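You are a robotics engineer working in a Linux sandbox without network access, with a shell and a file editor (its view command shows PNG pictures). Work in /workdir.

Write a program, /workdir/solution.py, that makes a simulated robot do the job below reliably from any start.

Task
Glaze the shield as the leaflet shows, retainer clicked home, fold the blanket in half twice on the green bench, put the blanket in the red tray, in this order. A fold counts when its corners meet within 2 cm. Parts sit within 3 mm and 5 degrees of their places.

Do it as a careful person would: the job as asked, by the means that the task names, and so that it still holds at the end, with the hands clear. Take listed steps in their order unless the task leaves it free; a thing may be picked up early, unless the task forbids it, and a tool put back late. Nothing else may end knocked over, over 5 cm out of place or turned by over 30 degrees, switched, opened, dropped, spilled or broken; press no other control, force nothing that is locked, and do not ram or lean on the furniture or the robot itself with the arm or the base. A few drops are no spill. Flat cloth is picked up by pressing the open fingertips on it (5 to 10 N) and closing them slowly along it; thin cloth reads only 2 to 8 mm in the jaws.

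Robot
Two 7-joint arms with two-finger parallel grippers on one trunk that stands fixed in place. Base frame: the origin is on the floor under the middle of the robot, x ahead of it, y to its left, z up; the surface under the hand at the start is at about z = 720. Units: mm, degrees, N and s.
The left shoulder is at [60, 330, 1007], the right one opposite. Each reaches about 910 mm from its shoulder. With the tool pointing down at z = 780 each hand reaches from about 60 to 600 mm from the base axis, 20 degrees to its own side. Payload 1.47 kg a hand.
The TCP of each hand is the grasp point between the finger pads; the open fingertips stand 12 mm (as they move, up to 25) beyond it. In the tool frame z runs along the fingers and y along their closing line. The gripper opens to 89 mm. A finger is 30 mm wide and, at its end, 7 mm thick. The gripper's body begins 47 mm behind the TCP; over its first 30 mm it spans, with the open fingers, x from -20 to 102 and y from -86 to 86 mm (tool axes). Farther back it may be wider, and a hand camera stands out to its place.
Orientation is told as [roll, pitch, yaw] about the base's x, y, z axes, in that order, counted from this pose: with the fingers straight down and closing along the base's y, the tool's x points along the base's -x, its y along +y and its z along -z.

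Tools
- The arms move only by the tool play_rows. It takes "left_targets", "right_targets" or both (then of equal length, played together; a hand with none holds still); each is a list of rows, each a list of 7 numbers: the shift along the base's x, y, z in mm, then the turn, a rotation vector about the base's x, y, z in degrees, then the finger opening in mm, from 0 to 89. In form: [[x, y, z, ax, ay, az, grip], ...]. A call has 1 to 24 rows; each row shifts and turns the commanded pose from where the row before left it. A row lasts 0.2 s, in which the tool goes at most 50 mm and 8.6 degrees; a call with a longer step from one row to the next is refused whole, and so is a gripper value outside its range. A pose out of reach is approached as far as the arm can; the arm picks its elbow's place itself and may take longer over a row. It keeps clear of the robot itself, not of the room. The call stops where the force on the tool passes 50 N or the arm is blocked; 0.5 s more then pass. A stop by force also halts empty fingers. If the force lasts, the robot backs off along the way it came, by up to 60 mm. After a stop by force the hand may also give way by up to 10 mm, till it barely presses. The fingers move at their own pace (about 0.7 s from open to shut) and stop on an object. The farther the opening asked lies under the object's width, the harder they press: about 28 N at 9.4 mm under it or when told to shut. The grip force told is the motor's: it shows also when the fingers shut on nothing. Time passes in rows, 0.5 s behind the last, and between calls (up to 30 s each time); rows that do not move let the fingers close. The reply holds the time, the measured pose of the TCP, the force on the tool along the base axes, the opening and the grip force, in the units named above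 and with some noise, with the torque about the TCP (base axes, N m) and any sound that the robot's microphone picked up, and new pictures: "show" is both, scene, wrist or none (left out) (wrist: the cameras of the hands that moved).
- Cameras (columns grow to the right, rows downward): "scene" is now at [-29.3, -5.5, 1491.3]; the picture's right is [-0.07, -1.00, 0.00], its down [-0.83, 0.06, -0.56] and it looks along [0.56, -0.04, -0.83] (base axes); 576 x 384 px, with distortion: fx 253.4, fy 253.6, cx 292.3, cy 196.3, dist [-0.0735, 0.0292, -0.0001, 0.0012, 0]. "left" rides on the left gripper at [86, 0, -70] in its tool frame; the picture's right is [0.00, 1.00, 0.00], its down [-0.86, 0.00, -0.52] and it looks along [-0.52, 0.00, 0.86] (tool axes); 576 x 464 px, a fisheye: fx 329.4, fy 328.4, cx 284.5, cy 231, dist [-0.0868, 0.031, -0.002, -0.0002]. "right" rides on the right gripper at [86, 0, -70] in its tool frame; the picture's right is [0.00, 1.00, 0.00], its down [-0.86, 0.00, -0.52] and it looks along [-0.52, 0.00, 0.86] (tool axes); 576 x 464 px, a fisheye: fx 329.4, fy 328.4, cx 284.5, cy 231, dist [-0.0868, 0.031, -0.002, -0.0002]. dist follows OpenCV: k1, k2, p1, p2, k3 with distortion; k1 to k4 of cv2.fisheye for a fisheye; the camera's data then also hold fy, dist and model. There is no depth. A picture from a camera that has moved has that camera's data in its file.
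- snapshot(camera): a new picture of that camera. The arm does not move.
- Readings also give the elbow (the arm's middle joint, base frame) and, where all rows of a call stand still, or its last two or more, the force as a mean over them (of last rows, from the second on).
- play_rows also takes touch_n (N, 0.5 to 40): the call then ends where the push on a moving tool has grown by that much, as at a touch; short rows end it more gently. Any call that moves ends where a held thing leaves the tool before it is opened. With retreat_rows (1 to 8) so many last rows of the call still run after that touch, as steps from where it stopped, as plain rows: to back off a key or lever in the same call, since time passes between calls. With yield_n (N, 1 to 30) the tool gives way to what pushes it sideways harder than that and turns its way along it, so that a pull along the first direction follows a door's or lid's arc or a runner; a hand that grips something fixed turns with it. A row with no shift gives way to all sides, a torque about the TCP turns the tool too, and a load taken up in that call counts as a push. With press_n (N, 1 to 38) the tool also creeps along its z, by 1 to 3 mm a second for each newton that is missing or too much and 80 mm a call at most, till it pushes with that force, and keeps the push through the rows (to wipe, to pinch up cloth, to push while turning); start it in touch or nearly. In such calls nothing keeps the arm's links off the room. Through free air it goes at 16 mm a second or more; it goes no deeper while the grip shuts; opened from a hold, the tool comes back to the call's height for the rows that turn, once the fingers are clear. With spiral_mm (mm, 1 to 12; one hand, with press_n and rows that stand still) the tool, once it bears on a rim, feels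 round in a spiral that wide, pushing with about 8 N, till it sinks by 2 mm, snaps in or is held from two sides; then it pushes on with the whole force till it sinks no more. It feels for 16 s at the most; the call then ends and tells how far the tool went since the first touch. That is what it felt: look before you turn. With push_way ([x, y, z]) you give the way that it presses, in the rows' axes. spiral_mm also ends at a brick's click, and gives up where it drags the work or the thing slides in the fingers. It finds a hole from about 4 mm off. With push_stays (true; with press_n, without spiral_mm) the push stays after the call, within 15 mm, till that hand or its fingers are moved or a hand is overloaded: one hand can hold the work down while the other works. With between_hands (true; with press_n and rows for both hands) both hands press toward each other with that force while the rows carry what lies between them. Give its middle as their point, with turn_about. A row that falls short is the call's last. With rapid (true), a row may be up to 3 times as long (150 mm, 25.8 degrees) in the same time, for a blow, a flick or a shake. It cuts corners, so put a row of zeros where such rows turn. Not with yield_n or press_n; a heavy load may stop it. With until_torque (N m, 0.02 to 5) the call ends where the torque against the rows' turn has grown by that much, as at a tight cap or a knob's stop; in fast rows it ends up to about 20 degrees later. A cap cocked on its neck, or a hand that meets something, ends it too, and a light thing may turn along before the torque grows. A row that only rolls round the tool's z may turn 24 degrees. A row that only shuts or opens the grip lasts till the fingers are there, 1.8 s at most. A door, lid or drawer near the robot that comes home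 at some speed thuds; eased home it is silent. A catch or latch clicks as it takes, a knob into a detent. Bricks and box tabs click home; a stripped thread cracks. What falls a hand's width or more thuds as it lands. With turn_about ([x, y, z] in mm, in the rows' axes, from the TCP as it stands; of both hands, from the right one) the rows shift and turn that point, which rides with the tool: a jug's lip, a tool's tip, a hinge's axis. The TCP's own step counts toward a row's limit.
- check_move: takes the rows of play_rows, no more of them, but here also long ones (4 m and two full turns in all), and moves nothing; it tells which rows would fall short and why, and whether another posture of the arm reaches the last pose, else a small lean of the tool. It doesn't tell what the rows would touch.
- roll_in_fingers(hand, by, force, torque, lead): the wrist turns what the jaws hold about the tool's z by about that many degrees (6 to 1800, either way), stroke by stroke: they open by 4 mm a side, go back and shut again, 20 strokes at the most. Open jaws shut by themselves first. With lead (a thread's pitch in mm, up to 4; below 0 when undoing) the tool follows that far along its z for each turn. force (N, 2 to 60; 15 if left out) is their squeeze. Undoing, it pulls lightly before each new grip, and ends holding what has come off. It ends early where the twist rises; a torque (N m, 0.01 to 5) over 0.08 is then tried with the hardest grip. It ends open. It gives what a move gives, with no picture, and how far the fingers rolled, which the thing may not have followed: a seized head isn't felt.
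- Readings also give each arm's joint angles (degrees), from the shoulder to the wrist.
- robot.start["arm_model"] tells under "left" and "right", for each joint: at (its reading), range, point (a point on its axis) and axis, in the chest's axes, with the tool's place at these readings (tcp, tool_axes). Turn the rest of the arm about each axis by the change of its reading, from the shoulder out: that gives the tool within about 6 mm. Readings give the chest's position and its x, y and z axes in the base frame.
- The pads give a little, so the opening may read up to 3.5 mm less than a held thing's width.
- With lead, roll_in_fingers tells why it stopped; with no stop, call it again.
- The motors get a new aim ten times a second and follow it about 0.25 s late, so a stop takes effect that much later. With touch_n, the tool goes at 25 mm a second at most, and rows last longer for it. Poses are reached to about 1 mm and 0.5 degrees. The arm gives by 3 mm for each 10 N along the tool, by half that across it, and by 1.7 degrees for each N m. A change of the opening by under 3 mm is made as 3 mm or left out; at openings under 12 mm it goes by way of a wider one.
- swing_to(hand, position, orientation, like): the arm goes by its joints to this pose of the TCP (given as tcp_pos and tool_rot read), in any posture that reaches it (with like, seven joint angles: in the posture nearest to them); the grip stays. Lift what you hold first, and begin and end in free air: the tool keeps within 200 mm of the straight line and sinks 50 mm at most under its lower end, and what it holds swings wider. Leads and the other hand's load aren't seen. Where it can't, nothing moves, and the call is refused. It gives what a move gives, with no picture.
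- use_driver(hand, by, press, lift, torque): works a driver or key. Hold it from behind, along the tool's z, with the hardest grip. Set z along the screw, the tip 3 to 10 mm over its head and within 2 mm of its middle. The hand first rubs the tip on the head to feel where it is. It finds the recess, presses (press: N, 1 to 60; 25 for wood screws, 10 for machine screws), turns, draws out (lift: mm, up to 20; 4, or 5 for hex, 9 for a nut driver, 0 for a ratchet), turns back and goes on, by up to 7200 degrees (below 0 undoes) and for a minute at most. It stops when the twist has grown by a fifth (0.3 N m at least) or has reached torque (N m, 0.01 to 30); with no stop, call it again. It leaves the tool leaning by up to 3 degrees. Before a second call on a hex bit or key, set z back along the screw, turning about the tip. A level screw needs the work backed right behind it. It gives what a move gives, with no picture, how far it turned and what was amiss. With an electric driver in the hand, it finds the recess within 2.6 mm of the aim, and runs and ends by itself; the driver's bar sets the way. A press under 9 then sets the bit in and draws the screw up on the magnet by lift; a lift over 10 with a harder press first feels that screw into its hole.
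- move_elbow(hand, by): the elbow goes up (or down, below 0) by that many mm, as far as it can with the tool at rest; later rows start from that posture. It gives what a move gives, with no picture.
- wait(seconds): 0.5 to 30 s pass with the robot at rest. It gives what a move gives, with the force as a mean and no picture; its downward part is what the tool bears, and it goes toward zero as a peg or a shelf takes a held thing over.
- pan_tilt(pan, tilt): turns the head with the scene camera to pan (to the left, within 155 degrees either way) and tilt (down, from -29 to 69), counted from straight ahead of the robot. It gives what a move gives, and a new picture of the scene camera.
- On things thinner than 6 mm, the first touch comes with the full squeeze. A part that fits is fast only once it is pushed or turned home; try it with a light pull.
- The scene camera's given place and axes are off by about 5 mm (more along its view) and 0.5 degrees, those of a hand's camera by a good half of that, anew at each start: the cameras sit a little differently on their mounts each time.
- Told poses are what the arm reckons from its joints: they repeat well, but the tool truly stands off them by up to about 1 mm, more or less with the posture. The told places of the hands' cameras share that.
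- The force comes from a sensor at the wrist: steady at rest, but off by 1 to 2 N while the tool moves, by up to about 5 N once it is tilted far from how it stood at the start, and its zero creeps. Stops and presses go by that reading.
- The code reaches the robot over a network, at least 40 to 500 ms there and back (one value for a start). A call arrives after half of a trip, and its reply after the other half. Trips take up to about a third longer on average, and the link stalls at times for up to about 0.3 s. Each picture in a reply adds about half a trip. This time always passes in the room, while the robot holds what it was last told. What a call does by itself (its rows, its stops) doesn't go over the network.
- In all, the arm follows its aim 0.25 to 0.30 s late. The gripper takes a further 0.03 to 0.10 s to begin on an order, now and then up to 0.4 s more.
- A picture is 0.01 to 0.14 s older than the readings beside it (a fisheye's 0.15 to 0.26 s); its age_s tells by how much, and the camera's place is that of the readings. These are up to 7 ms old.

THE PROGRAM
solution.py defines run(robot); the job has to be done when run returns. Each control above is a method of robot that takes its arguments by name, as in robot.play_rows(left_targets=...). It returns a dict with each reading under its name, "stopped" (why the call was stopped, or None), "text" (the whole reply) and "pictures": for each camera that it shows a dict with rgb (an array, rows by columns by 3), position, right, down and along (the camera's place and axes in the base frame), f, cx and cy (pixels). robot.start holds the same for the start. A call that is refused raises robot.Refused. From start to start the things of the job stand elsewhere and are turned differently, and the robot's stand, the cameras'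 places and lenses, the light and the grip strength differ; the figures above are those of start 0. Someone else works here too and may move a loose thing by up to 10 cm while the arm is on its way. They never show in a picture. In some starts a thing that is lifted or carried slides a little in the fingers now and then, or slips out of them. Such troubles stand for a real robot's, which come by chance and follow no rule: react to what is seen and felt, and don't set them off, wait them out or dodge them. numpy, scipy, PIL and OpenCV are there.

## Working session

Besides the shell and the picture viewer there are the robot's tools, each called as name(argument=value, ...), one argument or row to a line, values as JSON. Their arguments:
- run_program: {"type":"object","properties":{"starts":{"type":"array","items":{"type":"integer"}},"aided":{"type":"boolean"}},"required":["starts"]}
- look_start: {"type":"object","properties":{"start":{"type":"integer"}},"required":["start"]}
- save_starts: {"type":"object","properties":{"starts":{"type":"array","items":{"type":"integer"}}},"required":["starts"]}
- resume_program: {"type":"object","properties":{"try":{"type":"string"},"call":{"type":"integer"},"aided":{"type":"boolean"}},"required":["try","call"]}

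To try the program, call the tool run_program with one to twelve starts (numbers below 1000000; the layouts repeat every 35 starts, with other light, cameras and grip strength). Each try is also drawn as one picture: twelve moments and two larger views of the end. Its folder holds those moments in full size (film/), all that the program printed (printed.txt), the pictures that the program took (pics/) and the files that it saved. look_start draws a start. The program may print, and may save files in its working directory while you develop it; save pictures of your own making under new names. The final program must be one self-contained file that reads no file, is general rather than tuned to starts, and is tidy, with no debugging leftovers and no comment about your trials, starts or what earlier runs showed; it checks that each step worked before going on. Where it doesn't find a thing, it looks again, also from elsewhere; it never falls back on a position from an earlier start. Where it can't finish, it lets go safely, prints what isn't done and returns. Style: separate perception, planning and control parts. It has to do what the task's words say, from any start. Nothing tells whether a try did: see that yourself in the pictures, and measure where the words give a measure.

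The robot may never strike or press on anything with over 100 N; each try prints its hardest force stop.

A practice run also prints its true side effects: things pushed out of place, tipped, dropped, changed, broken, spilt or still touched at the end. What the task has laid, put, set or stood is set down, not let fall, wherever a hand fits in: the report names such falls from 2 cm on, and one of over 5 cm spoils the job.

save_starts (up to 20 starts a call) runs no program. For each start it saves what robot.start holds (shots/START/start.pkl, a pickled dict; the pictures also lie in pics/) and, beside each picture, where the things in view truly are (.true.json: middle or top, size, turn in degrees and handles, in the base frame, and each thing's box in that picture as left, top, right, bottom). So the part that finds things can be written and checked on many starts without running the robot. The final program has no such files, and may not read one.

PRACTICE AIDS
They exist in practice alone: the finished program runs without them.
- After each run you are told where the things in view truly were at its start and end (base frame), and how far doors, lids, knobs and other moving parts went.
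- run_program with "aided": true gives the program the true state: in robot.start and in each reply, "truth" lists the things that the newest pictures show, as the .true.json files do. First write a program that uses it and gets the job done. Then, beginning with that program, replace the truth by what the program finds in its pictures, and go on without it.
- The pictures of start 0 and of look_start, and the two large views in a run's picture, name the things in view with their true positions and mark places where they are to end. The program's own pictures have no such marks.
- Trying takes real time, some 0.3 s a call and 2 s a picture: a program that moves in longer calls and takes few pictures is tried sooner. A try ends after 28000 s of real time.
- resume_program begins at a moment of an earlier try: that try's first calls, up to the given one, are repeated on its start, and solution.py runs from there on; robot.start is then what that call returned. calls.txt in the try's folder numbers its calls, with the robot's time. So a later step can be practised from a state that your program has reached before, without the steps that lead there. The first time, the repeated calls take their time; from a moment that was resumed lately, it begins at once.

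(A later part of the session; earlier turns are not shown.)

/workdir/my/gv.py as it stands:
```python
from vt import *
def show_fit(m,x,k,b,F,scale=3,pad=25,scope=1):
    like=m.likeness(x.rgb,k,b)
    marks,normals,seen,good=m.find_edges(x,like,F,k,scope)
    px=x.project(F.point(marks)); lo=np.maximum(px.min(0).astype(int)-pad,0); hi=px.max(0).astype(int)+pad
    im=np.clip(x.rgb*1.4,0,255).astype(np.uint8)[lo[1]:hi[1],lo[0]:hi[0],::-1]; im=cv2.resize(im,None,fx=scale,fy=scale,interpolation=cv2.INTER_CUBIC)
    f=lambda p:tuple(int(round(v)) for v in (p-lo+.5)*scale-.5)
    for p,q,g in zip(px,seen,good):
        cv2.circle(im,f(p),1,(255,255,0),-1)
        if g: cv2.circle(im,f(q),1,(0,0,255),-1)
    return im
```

```bash
cd /workdir; cat src/e_parts.py src/g_glplan.py
```

```text
PART_SIZE = {"cover": (108, 50, 2), "filter": (108, 50, 3), "retainer": (108, 50, 13), "pocket": (115, 57, 0)}
RIM_Z = BENCH_Z + 24.0
POCKET_DEPTH = 11.0
NOTCH = 20.0

# Each pattern is a list of rectangular bands: inner and outer distance from the part's edge, and weight.
PATTERNS = {"cover": [(-25, -1, 1.0), (2, 9, -1.0)],
            "filter": [(-25, -1, 1.0), (2, 9, -1.0)],
            "retainer": [(-7, 0, 1.0), (-25, -12, -0.5), (5, 12, -0.5)],
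            "pocket": [(-3.5, 0, 1.0), (2, 10, -1.0)]}


def ramp(value, low, high):
    return np.clip((value - low) / (high - low), 0, 1)


def bench_colour(view):
    green = colour_classes(view.rgb)["bench"]
    return np.median(view.rgb[green], 0) if green.mean() > 0.03 else None


def likeness(rgb, kind, bench):
    """How much each pixel looks like this kind of part, from 0 to 1."""
    r, g, b = np.moveaxis((cv2.GaussianBlur(rgb, (0, 0), 0.7) + 2) / (bench + 2), -1, 0)
    if kind == "cover":
        like = ramp(b, 0.68, 0.88) * ramp(b / g, 1.0, 1.1) * ramp(r / b, 1.5, 1.25)
    elif kind == "filter":
        like = ramp(g / r, 1.12, 1.35) * ramp(g, 0.12, 0.2) * ramp(g / b, 0.85, 1.0)
    elif kind == "retainer":
        like = ramp(g / b, 1.15, 1.5) * ramp(g * g / (b * r), 0.9, 1.08) * ramp(r / g, 1.0, 1.2) * ramp(r, 0.3, 0.5)
    else:
        like = ramp(g, 0.45, 1.0)
    return like.astype(np.float32)


def match(views, kind, bench, grid, z, yaws):
    """How well the kind's pattern fits at each cell of the grid, and at which yaw."""
    seen = np.mean([view.top(grid, z, likeness(view.rgb, kind, bench)) for view in views], 0).astype(np.float32)
    half = np.array(PART_SIZE[kind][:2]) / 2
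    cells = Grid((0, 0), np.hypot(*(half + 12)), grid.step, heading(grid.axes[0])).xy
    scores = []
    for yaw in yaws:
        beyond = (np.abs(cells @ np.array([towards(yaw), towards(yaw + 90)]).T) - half).max(-1)
        kernel = 0
        for inner, outer, weight in PATTERNS[kind]:
            band = ramp(np.minimum(beyond - inner, outer - beyond), -grid.step / 2, grid.step / 2)
            kernel = kernel + weight * band / band.sum()
        scores.append(cv2.filter2D(seen, -1, kernel.astype(np.float32), borderType=cv2.BORDER_REPLICATE))
    return np.max(scores, 0), np.asarray(yaws)[np.argmax(scores, 0)]


def candidates(views, kind, bench, grid, heights, yaws=range(0, 180, 5), least=0.35):
    """Level boxes where the kind's pattern fits, the best first."""
    found = []
    for z in heights:
        score, yaw = match(views, kind, bench, grid, z, yaws)
        peaks = (score == ndimage.maximum_filter(score, int(40 / grid.step))) & (score > least)
        found += [(score[cell], Box.level(at(grid.place(cell), z), yaw[cell], PART_SIZE[kind]))
                  for cell in zip(*np.nonzero(peaks))]
    kept = []
    for score, box in sorted(found, key=lambda pair: -pair[0]):
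        if all(np.linalg.norm((box.centre - other.centre)[:2]) > 35 for _, other in kept):
            kept.append((score, box))
    return kept


def edge_marks(box, kind, eye):
    """Points on the edges that bound the box as seen from `eye`, in its own axes, with their outward ways."""
    half, eye = box.size / 2, box.local(eye)
    points, ways = [], []
    for axis, sign in itertools.product((0, 1), (-1, 1)):
        for along in np.linspace(4 - half[1 - axis], half[1 - axis] - 4, (14, 26)[axis]):
            if kind != "pocket" or axis == 0 or abs(along) > NOTCH + 3:
                point = np.array([along, along, -half[2] if sign * eye[axis] > half[axis] else half[2]])
                point[axis] = sign * half[axis]
                points.append(point)
                ways.append(sign * np.eye(3)[axis])
    return np.array(points), np.array(ways)


def find_edges(view, like, box, kind, scope):
    """Where the picture shows each mark's edge, looking `scope` mm to both sides of it."""
    marks, ways = edge_marks(box, kind, view.origin)
    pixels = view.project(box.point(marks))
    tangents = view.project(box.point(marks + np.cross([0, 0, 1], ways))) - pixels
    normals = tangents[:, ::-1] * [1, -1] / np.linalg.norm(tangents, axis=1, keepdims=True)
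    scale = np.sum((view.project(box.point(marks + ways)) - pixels) * normals, 1, keepdims=True)
    normals, steps = normals * np.sign(scale), np.arange(-30, 30.1, 0.25)
    lines = (pixels[:, None] + normals[:, None] * steps[:, None]).astype(np.float32)

    def slope(image, blur):
        profile = np.mean([cv2.remap(image, *np.moveaxis(lines + (k * tangents[:, None]).astype(np.float32), -1, 0),
                                     cv2.INTER_LINEAR, borderMode=cv2.BORDER_REPLICATE) for k in (-1.2, 0, 1.2)], 0)
        return ndimage.gaussian_filter1d(profile, 4 * blur, axis=1, order=1) * 10 * blur

    drop = -slope(like, 1.2)
    if kind == "filter" and scope < 5:
        clarity = np.linalg.norm(slope(np.log(view.rgb + 8), 0.7), axis=-1)
        strength = clarity * (0.5 + 0.5 * ramp(drop, 0.02, 0.1))
    else:
        clarity = drop
        strength = np.linalg.norm(slope(view.rgb, 0.6), axis=-1) * ramp(drop, 0.02, 0.1) if scope <= 1 else drop
    nearness = np.maximum(1 - (steps / np.maximum(scope * np.abs(scale), 1.5)) ** 2, 0)
    best = np.argmax(strength * nearness ** 0.15, 1)
    height, width = like.shape
    good = (clarity[np.arange(len(best)), best] > 0.12) & np.all((pixels > 4) & (pixels < (width - 4, height - 4)), 1)
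    return marks, normals, pixels + normals * steps[best, None], good


def fit_box(views, kind, bench, box, slack, mount_slack=None, usable=None, scopes=(7, 4, 2, 1)):
    """Fits a box, and the camera's mount if asked, to the edges in the views.

    `slack` tells how far each of the six changes is expected to go. Returns the box, the change of the
    mount and the share of the marks that lie on an edge."""
    slack = np.r_[slack, np.zeros(6) if mount_slack is None else mount_slack, 0.4]
    free, change = slack > 0, np.zeros(13)
    likes = [likeness(view.rgb, kind, bench) for view in views]

    def misses(values, edges):
        change[free] = values
        moved, mount, bloom = box.changed(change[:6]), change[6:12], change[12]
        return [np.sum((view.remounted(mount).project(moved.point(marks)) - seen) * normals, 1) + bloom
                for view, (marks, normals, seen, _) in zip(views, edges)]

    for scope in scopes:
        edges = [find_edges(view.remounted(change[6:12]), like, box.changed(change[:6]), kind, scope)
                 for view, like in zip(views, likes)]
        marks, good = (np.concatenate([edge[k] for edge in edges]) for k in (0, 3))
        wanted = np.ones(len(marks), bool) if usable is None else usable(marks)
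        noise = 0.35 * scope

        def cost(values):
            off = np.concatenate(misses(values, edges))[good & wanted] / noise
            return np.r_[np.sign(off) * np.sqrt(np.log1p(off ** 2)), 2 * values / slack[free]]

        change[free] = optimize.least_squares(cost, change[free].copy(), max_nfev=25).x
    on_edge = good & (np.abs(np.concatenate(misses(change[free].copy(), edges))) < 1.0)
    return box.changed(change[:6]), change[6:12], float(on_edge[wanted].mean())


def locate_part(views, kind, bench, guess):
    """The part's pose near a guess, however it is tilted, and the share of its edges that were seen."""
    heights = guess.centre[2] + np.arange(-12, 25, 6)
    starts = candidates(views, kind, bench, Grid(guess.centre, 110, 1.5), heights[heights > BENCH_Z], least=0.2)
    starts.sort(key=lambda pair: np.linalg.norm((pair[1].centre - guess.centre)[:2]) - 100 * pair[0])
    best, most = None, 0.0
    for (_, start), (roll, pitch) in itertools.product(starts[:2], itertools.product((0, -20, 20), (0, -15, 15))):
        box, _, share = fit_box(views, kind, bench, start.changed([0, 0, 0, roll, pitch, 0]), [15, 15, 15, 20, 15, 15],
                                scopes=(10, 6, 4, 3, 2, 1))
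        if share > most + 0.03 and box.centre[2] > BENCH_Z - 3 and box.tilt < 60:
            best, most = box, share
        if most > 0.88:
            break
    return best, most


def locate_held(view, kind, bench, guess):
    """The part between the fingers, which may have slid or tipped in them."""
    best, most = guess, 0.0
    for shift, pitch in itertools.product((0, -10, 10), (0, -12, 12)):
        box, _, share = fit_box([view], kind, bench, guess.changed([shift, 0, 0, 0, pitch, 0]), [6, 0.5, 3, 2, 4, 0.4],
                                usable=lambda marks: (marks[:, 0] < -20) | (marks[:, 0] > 53))
        if share > most + 0.08:
            best, most = box, share
        if most > 0.8:
            break
    return best, most


PLAY = 0.5
GRIP_WIDTH = 50.0
FINGER_HALF = 15.0


def grasp_shifts(part, pocket):
    """Places along the part to grip it, first those where the fingertips pass the pocket's walls."""
    half = pocket.size[:2] / 2 - 1.5
    wall = [(x, side * half[1], 0) for x in np.arange(-half[0], half[0], 1.0) for side in (-1, 1) if abs(x) > NOTCH]
    wall += [(side * half[0], y, 0) for y in np.arange(-half[1], half[1], 1.0) for side in (-1, 1)]
    wall = part.local(pocket.point(wall))

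    def merit(shift):
        gaps = np.maximum.reduce([np.abs(wall[:, 0] - shift) - FINGER_HALF, np.abs(np.abs(wall[:, 1]) - 31) - 7.5,
                                  -4 - wall[:, 2]])
        return min(gaps.min(), 2.5) - 0.03 * abs(shift)

    shifts = []
    for shift in sorted(range(-40, 41, 2), key=merit, reverse=True):
        if all(abs(shift - other) > 20 for other in shifts):
            shifts.append(shift)
    return shifts


def grasp_pose(hand, part, shift):
    """The fingers astride the part's long edges, `shift` from its middle, in line with its slope."""
    along = part.axes[:, 0]
    pitch = np.clip(np.degrees(np.arcsin(along[2])), -25, 25)
    uphill_back = part.yaw + 180 * (pitch > 0)
    middle = middle_yaw(hand, part.centre)
    yaw = workable_yaw(hand, part.centre, part.yaw, middle + wrap(uphill_back - middle) * (abs(pitch) > 8))
    lean = towards(part.yaw) * pitch * (abs(pitch) > 2)
    lowest = min(part.point([shift, side, -part.size[2] / 2])[2] for side in (-25, 25))
    pose = Pose(part.point([shift, 0, 0]), yaw, lean)
    sink = pose.p[2] - lowest + (-5.0 if part.size[2] > 8 else 2.0)
    return pose.shifted(*(pose.axes[:, 2] * (sink - tip_reach(GRIP_WIDTH))))


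def in_tool(pose, part):
    """The part in the tool's axes, its long axis pointing away from the camera."""
    part = part.facing(pose.yaw)
    return Box((part.centre - pose.p) @ pose.axes, pose.axes.T @ part.axes, part.size)


def in_room(pose, held):
    return Box(pose.p + pose.axes @ held.centre, pose.axes @ held.axes, held.size)


def tool_for(held, centre, axes, near_yaw):
    """The tool's pose that puts the held part there."""
    tool_axes = axes @ held.axes.T
    return Pose.of(centre - tool_axes @ held.centre, tool_axes, near_yaw)


def overhang(held):
    """How far the fingertips stand out under the held part."""
    return max(tip_reach(GRIP_WIDTH) - held.point([0, side, -held.size[2] / 2])[2] for side in (-25, 25))


def held_squarely(held):
    """Whether the fingers would pass through the pocket's notches and bring the part down to its seat."""
    slant = np.degrees(np.arccos(min(abs(held.axes[2, 2]), 1)))
    return abs(held.centre[0]) < 3.0 and slant < 5 and overhang(held) < 4.3


def insertion_path(pocket, held, floor, yaw):
    """One corner dips into the pocket and slides into the pocket's corner; then the part is levelled and sunk."""
    corner = held.size / 2 * (-1, 1, -1)

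    def tool(inset, height, pitch, roll):
        axes = pocket.axes @ turn([-roll, -pitch, 0])
        place = pocket.point([corner[0] - PLAY + inset, corner[1] + PLAY - inset, height])
        return tool_for(held, place - axes @ corner, axes, yaw)

    return [tool(2.0, 5, 2.5, 5), tool(2.0, -3, 2.5, 5), tool(-0.6, -3, 2.5, 5), tool(-0.8, -3, 0, 5),
            tool(-1.0, -3, 0, 0), tool(-0.6, floor - 3, 0, 0)]
```

```bash
cd /workdir; cat src/i_glaze.py
```

```text
class Glazier:
    """Fills the shield's pocket with the left hand. Heights in the pocket are counted from its rim."""

    HAND = "left"
    ORDER = ("cover", "filter", "cover", "retainer")
    CARRY_Z = BENCH_Z + 82

    def __init__(self, hands):
        self.hands, self.bench, self.pocket = hands, None, None
        self.rim_z = RIM_Z

    def glaze(self):
        self.find_pocket()
        self.calibrate_camera()
        self.calibrate_fingers()
        floor = -POCKET_DEPTH
        for kind in self.ORDER:
            floor = self.fit_part(kind, floor)

    def fit_part(self, kind, floor):
        """Brings one part to its seat, from wherever it lies or falls; returns the new height of the stack."""
        stand, hint, in_the_way = None, None, False
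        for attempt in range(12):
            part = self.find_part(kind, hint, in_the_way)
            stand = part if stand is None else stand
            held = self.pick(part, attempt)
            hint = part.centre if held is None else self.deliver(kind, held, floor, stand)
            note("ATTEMPT", kind, attempt, held is not None, hint)
            in_the_way = False
            if np.linalg.norm(self.pocket.local(hint)[:2]) < 100:
                if hint is not self.pocket.centre:
                    self.check_pocket()
                rise = self.feel_stack() - floor
                note("RISE", kind, rise)
                if kind == "retainer":
                    seated = abs(rise - PART_SIZE[kind][2]) < 2.3 and (self.clicked() or self.press_home())
                else:
                    seated = abs(rise - PART_SIZE[kind][2]) < 1.0
                self.rise()
                if seated:
                    return floor + rise
                in_the_way = rise > 1.0
        raise Trouble(f"the {kind} would not go into the shield")

    def holding(self):
        return 43 < self.hands.width(self.HAND) < 54 and self.hands.grip[self.HAND] < 43

    def clicked(self):
        return any(word in sound for sound in self.hands.sounds for word in ("snap", "click"))

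    def pocket_yaw(self):
        yaw = workable_yaw(self.HAND, self.pocket.centre, self.pocket.yaw, 90)
        self.pocket = self.pocket.facing(yaw)
        return yaw

    def look_at(self, target, height, yaw=180.0, aside=0.0):
        pose = looking_at(self.HAND, at(target, BENCH_Z), height, yaw, aside)
        if self.holding():
            self.hands.go(self.HAND, pose, rest=3, show="wrist")
            return self.hands.view(self.HAND)
        return self.hands.look_from(self.HAND, pose, grip=max(self.hands.grip[self.HAND], 60))

    def measure_pocket(self, guess):
        yaw = workable_yaw(self.HAND, guess.centre, guess.yaw, 90)
        view = self.look_at(guess.centre, 110, yaw, 80 * self.holding())
        box, _, share = fit_box([view], "pocket", self.bench, guess, [12, 12, 3 * (self.pocket is None), 0, 0, 5])
        note("pocket", box.centre, box.yaw, share)
        return Box.level(at(box.centre, self.rim_z), box.yaw, box.size).facing(yaw), share

    def find_pocket(self):
        places = [(520, 330), (620, 150), (620, 480), (500, -50)]
        for place in places if self.pocket is None else [self.pocket.centre] + places:
            view = self.look_at(place, 380 if self.pocket is None else 200, aside=80 * self.holding())
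            self.bench = bench_colour(view) if self.bench is None else self.bench
            if self.bench is None:
                continue
            for _, box in candidates([view], "pocket", self.bench, Grid(view.origin, 400, 2.0), [self.rim_z],
                                     least=0.25)[:2]:
                if within_reach(self.HAND, Pose(box.centre, 0)):
                    box, share = self.measure_pocket(box)
                    if share > (0.7 if self.pocket is None else 0.45):
                        self.pocket = box
                        return
        raise Trouble("the shield's pocket was not found")

    def check_pocket(self):
        """Makes sure that the pocket, which a part may partly hide, is still in its place."""
        box, share = self.measure_pocket(self.pocket)
        if share > 0.7:
            self.pocket = box
        elif share < 0.25:
            self.find_pocket()

    def calibrate_camera(self):
        """Looks at the pocket from several sides to learn how the camera sits on its mount."""
        for _ in range(3):
            yaw = self.pocket_yaw()
            views = [self.look_at(self.pocket.centre, *where)
                     for where in ((130, yaw, 60), (110, yaw + 90), (100, yaw + 180), (80, yaw))]
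            pocket, mount, share = fit_box(views, "pocket", self.bench, self.pocket, [10, 10, 0, 0, 0, 5],
                                           [3, 3, 3, 0.4, 0.4, 0.4])
            note("calibrated", pocket.centre, pocket.yaw, mount, share)
            if share > 0.85:
                self.hands.remount(self.HAND, mount)
                self.pocket = pocket
                return
            self.find_pocket()
        raise Trouble("the pocket could not be measured")

    def calibrate_fingers(self):
        """Feels the empty pocket's ledge, so that the camera and the fingertips count heights alike."""
        for _ in range(3):
            error = self.feel_stack() + POCKET_DEPTH
            self.rise()
            note("fingers", error)
            if abs(error) < 4.5:
                self.rim_z += error
                self.pocket = self.pocket._replace(centre=at(self.pocket.centre, self.rim_z))
                self.hands.remount(self.HAND, np.r_[self.hands.mounts[self.HAND][1] @ (0, 0, -error), 0, 0, 0])
                return
            self.find_pocket()
        raise Trouble("the pocket's ledge could not be felt")

    def feel_stack(self):
        """Sets the fingertips on the margins of what lies in the pocket and returns its height."""
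        hands, hand = self.hands, self.HAND
        rim = Pose(self.pocket.centre, self.pocket_yaw()).shifted(dz=tip_reach(40))
        above = hands.pose(hand).p[2] - rim.p[2]
        hands.go(hand, rim.shifted(dz=np.clip(above, 4, 22) if above < 15 else 22), step=25)
        hands.set_grip({hand: 40}, rest=0)
        hands.go(hand, rim.shifted(dz=-POCKET_DEPTH - 6), step=3, touch_n=3, rest=2)
        pose = hands.pose(hand)
        note("felt", pose.p - rim.p, hands.width(hand), hands.force(hand))
        return pose.p[2] - tip_reach(hands.width(hand)) - self.rim_z

    def find_part(self, kind, hint, on_pocket):
        """Looks where the part was last, then all round the shield, and measures it from close by."""
        middle = self.pocket.centre[:2]
        places = [(middle + shift, height) for shift, height in
                  (((-110, -110), 290), ((-110, 60), 240), ((-60, -300), 290), ((60, -100), 330), ((-120, -30), 170))]
        if hint is not None:
            places = [(hint, 190), (hint, 130)] + places
        for place, height in places:
            view = self.look_at(place, height)
            found = candidates([view], kind, self.bench, Grid(place, 1.1 * height + 40, 2.0),
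                               BENCH_Z + np.array([4, 14, 26]), least=0.4 if hint is None else 0.25)
            found = [(score, box) for score, box in found[:8] if self.may_lie(box, on_pocket, 10)]
            if hint is not None:
                found.sort(key=lambda pair: np.linalg.norm((pair[1].centre - hint)[:2]) - 200 * pair[0])
            note("candidates", kind, [(round(float(s), 2), b.centre.round().tolist()) for s, b in found[:4]])
            for _, box in found[:3]:
                part = self.measure_part(kind, box)
                if part is not None and self.may_lie(part, on_pocket, 0):
                    return part
        raise Trouble(f"no {kind} was found")

    def may_lie(self, box, on_pocket, doubt):
        """Whether a part can lie there, given whether the fingers felt one in the pocket's way."""
        off = np.linalg.norm(self.pocket.local(box.centre)[:2])
        reachable = np.linalg.norm(box.centre[:2] - shoulder(self.HAND)[:2]) > 200
        return off < 85 + doubt if on_pocket else off > 15 - doubt and reachable

    def measure_part(self, kind, box):
        yaw = workable_yaw(self.HAND, box.centre, box.yaw, 180)
        views = [self.look_at(box.centre, box.centre[2] - BENCH_Z + 105, yaw, aside) for aside in (-35, 35)]
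        part, share = locate_part(views, kind, self.bench, box)
        note("measured", kind, None if part is None else (part.centre, round(part.yaw, 1), round(part.tilt, 1)), share)
        return part if share > 0.6 else None

    def pick(self, part, attempt):
        """Grips the part by its long edges and lifts it; returns how it lies in the hand."""
        hands, hand = self.hands, self.HAND
        shifts = grasp_shifts(part, self.pocket)
        for shift in np.roll(shifts, -(attempt // 2) * (attempt % 2)):
            pose = grasp_pose(hand, part, shift)
            back = -pose.axes[:, 2]
            hands.go(hand, pose.shifted(*(45 * back)), pose.shifted(*(12 * back)), grip=60, step=25, rest=1)
            touched = hands.go(hand, pose, step=2.5, touch_n=3, rest=1)
            short = (hands.pose(hand).p - pose.p) @ back
            if short < 1.5 + part.size[2] / 2:
                hands.set_grip({hand: 38}, rate=6, **({"press_n": 8} if touched else {}))
                note("grip", shift, bool(touched), short, hands.width(hand), hands.force(hand), hands.pose(hand).p - pose.p)
                held = in_tool(hands.pose(hand), part)
                if self.holding():
                    self.rise()
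                    return held._replace(centre=held.centre * (1, 0, 1))
                self.let_go()
                return None
            note("touched early", shift, short)
            hands.go(hand, pose.shifted(*(45 * back)), step=25)
        self.rise()
        return None

    def rise(self):
        pose = self.hands.pose(self.HAND)
        self.hands.go(self.HAND, pose.with_z(max(pose.p[2] + 20, self.CARRY_Z)), step=25)

    def let_go(self):
        self.hands.set_grip({self.HAND: 58}, rate=10)
        self.rise()

    def deliver(self, kind, held, floor, stand):
        """Takes a held part into the pocket, or back to its stand; returns where it left the hand."""
        for _ in range(3):
            held = self.carry(kind, held)
            if not self.holding():
                return self.hands.pose(self.HAND).p
            if not held_squarely(held):
                break
            if self.insert(kind, held, floor):
                self.hands.set_grip({self.HAND: 58}, rate=10)
                pose = self.hands.pose(self.HAND)
                self.pocket = self.pocket._replace(centre=at(in_room(pose, held).centre, self.rim_z))
                self.hands.go(self.HAND, pose.with_z(self.rim_z + tip_reach(40) + 4 + 10 * (kind == "retainer")))
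                return self.pocket.centre
            self.rise()
        return self.put_back(held, stand) if self.holding() else self.hands.pose(self.HAND).p

    def carry(self, kind, held):
        """Brings the part over the pocket and measures both."""
        for _ in range(3):
            yaw = self.pocket_yaw()
            if self.holding():
                self.hands.go(self.HAND, Pose(at(self.pocket.point([36, 0, 0]), self.CARRY_Z), yaw),
                              step=35, rest=3, show="wrist")
            if not self.holding():
                break
            view, pose = self.hands.view(self.HAND), self.hands.pose(self.HAND)
            part, share = locate_held(view, kind, self.bench, in_room(pose, held))
            held = in_tool(pose, part) if share > 0.5 else held
            pocket, _, seen = fit_box([view], "pocket", self.bench, self.pocket, [6, 6, 0, 0, 0, 2],
                                      usable=lambda marks: marks[:, 0] < -NOTCH)
            note("carry", held.centre, Rotation.from_matrix(TOOL_DOWN @ held.axes).as_rotvec(degrees=True), share,
                 "over", overhang(held), "pocket", pocket.centre - self.pocket.centre, pocket.yaw, seen)
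            if seen > 0.7:
                self.pocket = pocket
            if seen > 0.7 or not held_squarely(held):
                break
            self.find_pocket()
        return held

    def insert(self, kind, held, floor):
        """Lowers the held part into the pocket; tells whether it came down between the walls."""
        hands, hand = self.hands, self.HAND
        path = insertion_path(self.pocket, held, floor, hands.pose(hand).yaw)
        hands.go(hand, path[0].shifted(dz=10), path[0], step=20, rest=1)
        if not self.holding():
            return False
        stopped = hands.go(hand, *path[1:], step=1.4, twist=1.1, touch_n=6)
        bottom = self.pocket.local(in_room(hands.pose(hand), held).point([0, 0, -held.size[2] / 2]))
        note("inserted", stopped and stopped[:60], "gap", bottom[2] - floor, bottom, hands.force(hand))
        if not self.holding() or bottom[2] > min(floor + max(overhang(held), 1.0) + 2.5, -1.0):
            return False
        if kind == "retainer":
            self.press_home()
        return True

    def press_home(self):
        self.hands.rest(self.HAND, 14, press_n=35)
        note("press", self.hands.force(self.HAND), self.hands.sounds)
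        return self.clicked()

    def put_back(self, held, stand):
        """Sets the held part down level where it came from, to be gripped anew."""
        hands, hand = self.hands, self.HAND
        yaw = workable_yaw(hand, stand.centre, stand.yaw, 180)
        pose = tool_for(held, stand.centre, turn([0, 0, yaw]), yaw)
        for goal, options in ((pose.with_z(self.CARRY_Z), dict(step=30)), (pose.shifted(dz=15), dict(step=30)),
                              (pose.shifted(dz=-15), dict(step=2.5, touch_n=3))):
            if self.holding():
                hands.go(hand, goal, **options)
        place = hands.pose(hand).p
        self.let_go()
        return place
```

```bash
cd /workdir; cat my/mock.py my/kin.py my/vt.py my/t3.py my/sheet.py; ls runs
```

```text
"""crude mock robot for catching python errors: python3 mock.py [start]"""
import sys, os, numpy as np, cv2, json, importlib.util, pickle
from scipy.spatial.transform import Rotation as Ro
START=int(sys.argv[1]) if len(sys.argv)>1 else 0
d='/tmp/mock_start%d'%START; os.system('rm -rf %s; mkdir -p %s'%(d,d)); os.chdir(d)
sp=importlib.util.spec_from_file_location('s','/workdir/solution.py'); m=importlib.util.module_from_spec(sp); sp.loader.exec_module(m)
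st=pickle.load(open('/workdir/shots/0/start.pkl','rb'))
S=np.array([[656,315],[756,465],[756,265]][START%3],float)
class Refused(Exception): pass
def rect(c,yaw,l,w,z): return m.Box.level(m.at(c,z),yaw,(l,w,0)).point(np.array([[1,1,0],[-1,1,0],[-1,-1,0],[1,-1,0]])*[l/2,w/2,0])
class R:
    Refused=Refused
    def __init__(s):
        s.t=0; s.P={h:m.Pose(st[h+'_tcp_pos'],0) for h in m.HANDS}; s.g={h:89. for h in m.HANDS}; s.w=dict(s.g); s.held={}
        B=lambda k,o,z,y:[k,m.Box.level(m.at(S+o,z),y,m.PART_SIZE[k])]
        s.parts=[B('cover',(-271,-95),733,5),B('cover',(-271,75),733,-7),B('filter',(-271,-10),733.5,0),B('retainer',(-230,-200),726.5,40)]
        x0=S[0]-361; yc=S[1]-355; s.o=np.array([x0,yc])
        s.shapes=[np.array(p,float)+s.o for p in ([(170,-90),(260,-130),(400,-60),(330,110),(200,80)],[(40,-200),(290,0),(40,210)],[(20,-180),(380,-100),(380,180),(20,180)],[(20,-180),(380,-180),(380,180),(20,180)])]
        s.cloth=s.shapes.pop(0); s.two=False; s.stage=0
        s.start=s.reply(['left','right','scene'])
    def pic(s,c):
        d={k:v for k,v in st['pictures'][c].items()}
        if c!='scene':
            A=s.P[c].axes; d['position']=s.P[c].p+A@[86,0,-70]; d['right']=A@[0,1,0]; d['down']=A@[-.856,0,-.517]; d['along']=A@[-.517,0,.856]
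        v=m.View(d); im=np.zeros(v.rgb.shape,np.uint8); im[:]=(120,105,88)
        def poly(P,col,a=1):
            Q=np.concatenate([np.linspace(p,q,30) for p,q in zip(P,np.roll(P,-1,0))]); uv=v.project(Q)
            o=im.copy(); cv2.fillPoly(o,[np.round(np.clip(uv,-2000,2000)*16).astype(np.int32)],col,cv2.LINE_AA,4); im[:]=im*(1-a)+o*a
        poly(rect(S+(-11,-335),0,700,1200,720),(85,97,71)); poly(rect(S,0,380,230,722),(100,55,42)); poly(rect(S,0,362,205,745),(45,43,40))
        poly(rect(S+(-99,0),90,115,57,744),(115,108,95)); poly(rect(S+(-99,0),90,109,51,744),(95,50,38))
        poly(rect(S+(-271,-10),0,70,200,726),(150,105,65)); poly(rect(S+(-96,-725),0,270,270,724),(140,45,32)); poly(rect(S+(-96,-725),0,270,270,755),(140,45,32))
        poly(np.array([[S[0]+70,S[1]-781,720],[S[0]+70,S[1]-361,720],[S[0]+150,S[1]-361,985],[S[0]+150,S[1]-781,985]]),(200,195,180))
        cl=s.cloth
        if s.two and min(s.P[h].p[2] for h in m.HANDS)>1000:
            a,b=s.P['left'].p,s.P['right'].p; poly(np.array([a,b,b-[0,0,340],a-[0,0,340]]),(160,95,47))
        else:
            if s.two and s.stage>=3: cl=np.array([(10,-180),(250,-180),(250,180),(10,180)])+s.o
            poly(np.c_[cl,np.full(len(cl),722.)],(160,95,47))
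        for k,b in sorted(s.parts,key=lambda p:p[1].centre[2]):
            q=np.array([[1,1,1],[-1,1,1],[-1,-1,1],[1,-1,1]])*b.size/2
            if k=='retainer':
                for z in np.linspace(-1,1,6):
                    for c_,hs in (((0,21.5),(54,3.5)),((0,-21.5),(54,3.5)),((50.5,0),(3.5,25)),((-50.5,0),(3.5,25))): poly(b.point(np.array([[1,1,0],[-1,1,0],[-1,-1,0],[1,-1,0]])*[*hs,0]+[*c_,6.5*z]),(200,160,55))
            else: poly(b.point(q),(28,55,32) if k=='filter' else (115,130,135),1 if k=='filter' else .6)
        d['rgb']=im; return d
    def reply(s,cams=(),stopped=None):
        r=dict(time_s=s.t,stopped=stopped,text='click',pictures={c:s.pic(c) for c in cams},sound='click')
        for h in m.HANDS:
            P=s.P[h]; r[h+'_tcp_pos']=P.p.round(1).tolist(); r[h+'_tool_rot']=Ro.from_matrix(P.axes@m.TOOL_DOWN).as_euler('xyz',degrees=True).round(1).tolist()
            q7=m.SIDE[h]*(P.yaw-m.middle_yaw(h,P.p))
            if abs(q7)>176 and s.t>0: print('q7',h,round(q7),s.t)
            if not m.within_reach(h,P.shifted(*(-12*m.unit(P.p-m.shoulder(h))))): print('reach',h,P.p,s.t)
            r[h+'_joint angles']=[0]*6+[q7]; r[h+'_force']=[0,0,0]; r[h+'_grip_width']=s.w[h]; r[h+'_gripper_force']=0
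        r['truth']=[dict(name='blanket tray',top=[S[0]-96,S[1]-725,724]),dict(name='blanket',own_corners=[[0,0,0]]*4,lies_open=0,top_z=0,centre=[*s.cloth.mean(0),0])]
        return r
    def play_rows(s,left_targets=None,right_targets=None,show=None,rapid=False,touch_n=None,press_n=None,**k):
        T={h:t for h,t in (('left',left_targets),('right',right_targets)) if t is not None}; stop=None
        assert len({len(t) for t in T.values()})==1
        for h,rows in T.items():
            assert 1<=len(rows)<=24,len(rows)
            for r in rows:
                assert np.linalg.norm(r[:3])<=(150 if rapid else 50) and np.linalg.norm(r[3:6])<=(25.8 if rapid else 8.6) and 0<=r[6]<=89,r
                P=s.P[h]; s.P[h]=P=m.Pose.of(P.p+r[:3],m.turn(r[3:6])@P.axes,P.yaw); tip=P.p+P.axes[:,2]*m.tip_reach(s.w[h])
                if h in s.held and s.held[h]!='cloth': s.held[h][0][1]=m.in_room(P,s.held[h][1])
                if r[6]<s.g[h] and h not in s.held and tip[2]<760:
                    for p in s.parts:
                        if r[6]<50 and s.g[h]>=50 and np.linalg.norm(p[1].centre-tip)<10: s.held[h]=(p,m.in_tool(P,p[1]))
                    if r[6]<3: s.held[h]='cloth'; s.two=len(s.held)==2
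                if r[6]>s.g[h] and h in s.held and r[6]>(50 if s.held[h]!='cloth' else 5):
                    if s.held.pop(h)=='cloth' and not s.held:
                        s.stage+=1; s.two=False
                        if s.shapes: s.cloth=s.shapes.pop(0)
                        elif s.stage==4: s.cloth=np.array([(72,-180),(250,-180),(250,180),(72,180)])+s.o
                        elif s.stage==5: s.cloth=np.array([(72,0),(250,0),(250,178),(72,178)])*[1,np.sign(s.o[1])]+s.o
                        else: s.cloth=rect(S+(-96,-725),0,178,178,0)[:,:2]
                s.g[h]=r[6]; s.w[h]=r[6] if h not in s.held else 3.2 if s.held[h]=='cloth' else 50
                if tip[2]<722 and (touch_n or press_n): s.P[h]=P.shifted(dz=722-tip[2]); stop='touch' if touch_n else None
                elif tip[2]<718: print('ram',h,tip,s.t)
                if touch_n and h in s.held and s.held[h]!='cloth':
                    b=s.held[h][0][1]; fl=max([733]+[p[1].centre[2]+p[1].size[2]/2 for p in s.parts if p is not s.held[h][0] and np.linalg.norm((p[1].centre-b.centre)[:2])<9]); gap=b.centre[2]-b.size[2]/2-fl
                    if gap<0: s.P[h]=P.shifted(dz=-gap); s.held[h][0][1]=m.in_room(s.P[h],s.held[h][1]); stop='touch'
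                if stop: break
        s.t+=.2*len(rows)+.7
        return s.reply(list(T) if show=='wrist' else ['scene'] if show=='scene' else list(T)+['scene'] if show=='both' else [],stop)
    def swing_to(s,hand,position,orientation,like=None):
        s.P[hand]=m.Pose.of(position,Ro.from_euler('xyz',orientation,degrees=True).as_matrix()@m.TOOL_DOWN,m.middle_yaw(hand,position)+m.SIDE[hand]*like[6]); s.t+=3; return s.reply()
    def snapshot(s,camera): return dict(pictures={camera:s.pic(camera)},text='taken')
    def pan_tilt(s,pan,tilt): return s.reply(['scene'])
r=R(); m.run(r); print('time',r.t); os.system('cut -c1-220 log.txt | tail -%s'%(sys.argv[2] if len(sys.argv)>2 else 40))
import numpy as np, pickle
from scipy.spatial.transform import Rotation as Rot
R0 = np.diag([-1.0, 1.0, -1.0])
def rpy(r=0, p=0, y=0):
    return Rot.from_euler('xyz', [r, p, y], degrees=True).as_matrix() @ R0
class Kin:
    def __init__(s, m, chest=(0,0,1007)):
        s.at=np.array(m['at']); s.lim=np.array(m['range']); s.pt=np.array(m['point'])+chest; s.ax=np.array(m['axis']); s.ax/=np.linalg.norm(s.ax,axis=1)[:,None]
        s.tcp=np.array(m['tcp'])+chest; s.R=np.array(m['tool_axes']).T
    def fk(s,q):
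        R=np.eye(3);t=np.zeros(3);P=[];A=[]
        Rs=Rot.from_rotvec(s.ax*np.radians(np.array(q)-s.at)[:,None]).as_matrix()
        for i in range(7):
            P.append(R@s.pt[i]+t);A.append(R@s.ax[i])
            t=t+R@(s.pt[i]-Rs[i]@s.pt[i]); R=R@Rs[i]
        return R@s.tcp+t,R@s.R,np.array(P),np.array(A)
    def ik(s,p,R,q0,it=150,pref=None):
        q=np.array(q0,float)
        for _ in range(it):
            x,Rq,P,A=s.fk(q)
            e=np.r_[(p-x)/300,Rot.from_matrix(R@Rq.T).as_rotvec()]
            J=np.r_[np.cross(A,x-P).T/300,A.T]
            Ji=J.T@np.linalg.inv(J@J.T+1e-3*np.eye(6))
            dq=Ji@e
            if pref is not None and _<it-20: dq+=(np.eye(7)-Ji@J)@np.radians(pref-q)*0.1*np.array([0,0,1,0,0,0,0])[2]
            dq*=min(1,0.25/(np.abs(dq).max()+1e-9))
            q=np.clip(q+np.degrees(dq),s.lim[:,0]+2,s.lim[:,1]-2)
        return q,np.linalg.norm(e[:3])*300,np.degrees(np.linalg.norm(e[3:]))
S=pickle.load(open('/workdir/shots/0/start.pkl','rb'))
K={h:Kin(S['arm_model'][h]) for h in ('left','right')}
if __name__=='__main__':
    np.set_printoptions(precision=1,suppress=True,linewidth=200)
    for h in K:
        x,R,P,A=K[h].fk(np.zeros(7)); print(h,x,'\n',R,'\n',np.c_[P,A])
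    print(K['left'].fk([-11.3, 20.9, -1.2, 115.5, 67.6, 84.0, 132.4])[0])
import sys; sys.path.insert(0,'/workdir'); sys.path.insert(0,'/workdir/my')
import json, numpy as np, cv2, glob, types
from sheet import sheet
def mod(*parts):
    m=types.ModuleType('m'); exec(compile(''.join(open(f'/workdir/src/{p}.py').read() for p in parts),'cat','exec'),m.__dict__); return m
def pic(path):
    path=path.rsplit('.',1)[0] if path.endswith(('.png','.json')) else path
    d=json.load(open(path+'.json')); d['rgb']=cv2.imread(path+'.png')[...,::-1]; return d
def tr(d,name): return [t for t in d.get('truth') or [] if t['name']==name]
def draw(o,marks=(),pairs=(),scale=1):
    im=o.top.astype(np.uint8)[::-1,::-1,::-1].copy(); H,W=im.shape[:2]
    im=cv2.resize(im,None,fx=scale,fy=scale)
    def px(p):
        c=o.grid.cell(p); return (int((W-1-c[1]+.5)*scale),int((H-1-c[0]+.5)*scale))
    for p,s in zip(o.rim,o.seen):
        if not s: cv2.circle(im,px(p),0,(0,0,255),1)
    for m in marks: cv2.circle(im,px(m),4,(255,0,255),1)
    for v in o.vertices:
        cv2.line(im,px(v.xy),px(v.xy+v.inward*15),(255,255,0),1)
        q=px(v.xy); cv2.putText(im,'%d/%d %d %d'%(v.angle,v.blunt,*v.runs),(min(max(q[0]-40,0),im.shape[1]-110),max(q[1]-4,10)),0,0.38,(255,255,255),1)
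    for a,b in pairs: cv2.line(im,px(a),px(b),(0,255,0),1)
    return im
from vt import *
from gv import show_fit
from scipy.spatial.transform import Rotation as Ro
import re
m=mod('a_head','b_cam','e_parts','f_reach','g_glplan')
np.set_printoptions(precision=1,suppress=True,linewidth=200)
class Run:
    def __init__(s,name):
        s.R=f'/workdir/runs/{name}/'; s.rig=None; s.mt=np.zeros(6)
        v=s.view(3); s.b=m.bench_colour(v)
        l=[x for x in open(s.R+'log.txt') if x.startswith('calibrated')][0]
        s.mt=np.array(re.findall(r'\[([^\]]*)\]',l)[1].split(),float)
    def view(s,n):
        d=pic(s.R+'v/%03d_left'%n); x=m.View(d); p=np.array(d['reading']['left_tcp_pos']); A=Ro.from_euler('xyz',d['reading']['left_tool_rot'],degrees=True).as_matrix()@m.TOOL_DOWN
        if s.rig is None: s.rig=[(x.origin-p)@A,x.axes@A]
        x.origin=p+A@s.rig[0]; x.axes=s.rig[1]@A.T; x=x.remounted(s.mt); x.truth=d['truth']; x.tcp=p; return x
if __name__=='__main__':
    ims=[]
    for run,ns in (('009_start2',(23,24)),('009_start2',(40,41)),('009_start2',(54,55)),('009_start6',(32,33)),('009_start6',(35,36))):
        r=Run(run); vs=[r.view(n) for n in ns]; t=[u for u in vs[0].truth if u['name']=='filter lens'][0]
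        F,q=m.locate_part(vs,'filter',r.b,m.Box.level(t['centre'],t['yaw'],m.PART_SIZE['filter']))
        print(run,ns,t['centre'],t['yaw'],t['tilt'],F.centre,round(F.yaw,1),round(F.tilt,1),round(q,2))
        ims+=[show_fit(m,v,'filter',r.b,F,scale=1.6) for v in vs]
    sheet(ims,'/workdir/my/a.png',4)
import cv2, numpy as np, sys
def sheet(files, out, cols=3, scale=1.0, labels=None):
    ims=[cv2.imread(f) if isinstance(f,str) else f for f in files]
    ims=[cv2.resize(i,None,fx=scale,fy=scale,interpolation=cv2.INTER_AREA if scale<1 else cv2.INTER_CUBIC) for i in ims]
    h=max(i.shape[0] for i in ims); w=max(i.shape[1] for i in ims)
    rows=(len(ims)+cols-1)//cols
    S=np.zeros((rows*h,cols*w,3),np.uint8)
    for k,i in enumerate(ims):
        r,c=divmod(k,cols)
        i=i.copy()
        if labels: cv2.putText(i,str(labels[k]),(5,20),0,0.6,(0,255,255),2)
        S[r*h:r*h+i.shape[0],c*w:c*w+i.shape[1]]=i
    cv2.imwrite(out,S)
if __name__=='__main__':
    out=sys.argv[1]; cols=int(sys.argv[2]); sc=float(sys.argv[3]); fs=sys.argv[4:]
    sheet(fs,out,cols,sc,[f.split('/')[-1][:-4] for f in fs])
003_start3
004_start0
005_start0
005_start2
005_start3
005_start8
006_start0
006_start2
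006_start22
006_start27
006_start3
006_start4
006_start8
007_start0
007_start1
007_start10
007_start2
007_start3
007_start4
007_start5
007_start6
007_start8
007_start9
008_start0
008_start1
008_start2
008_start3
008_start4
008_start5
009_start10
009_start11
009_start2
009_start5
009_start6
009_start7
009_start8
009_start9
```

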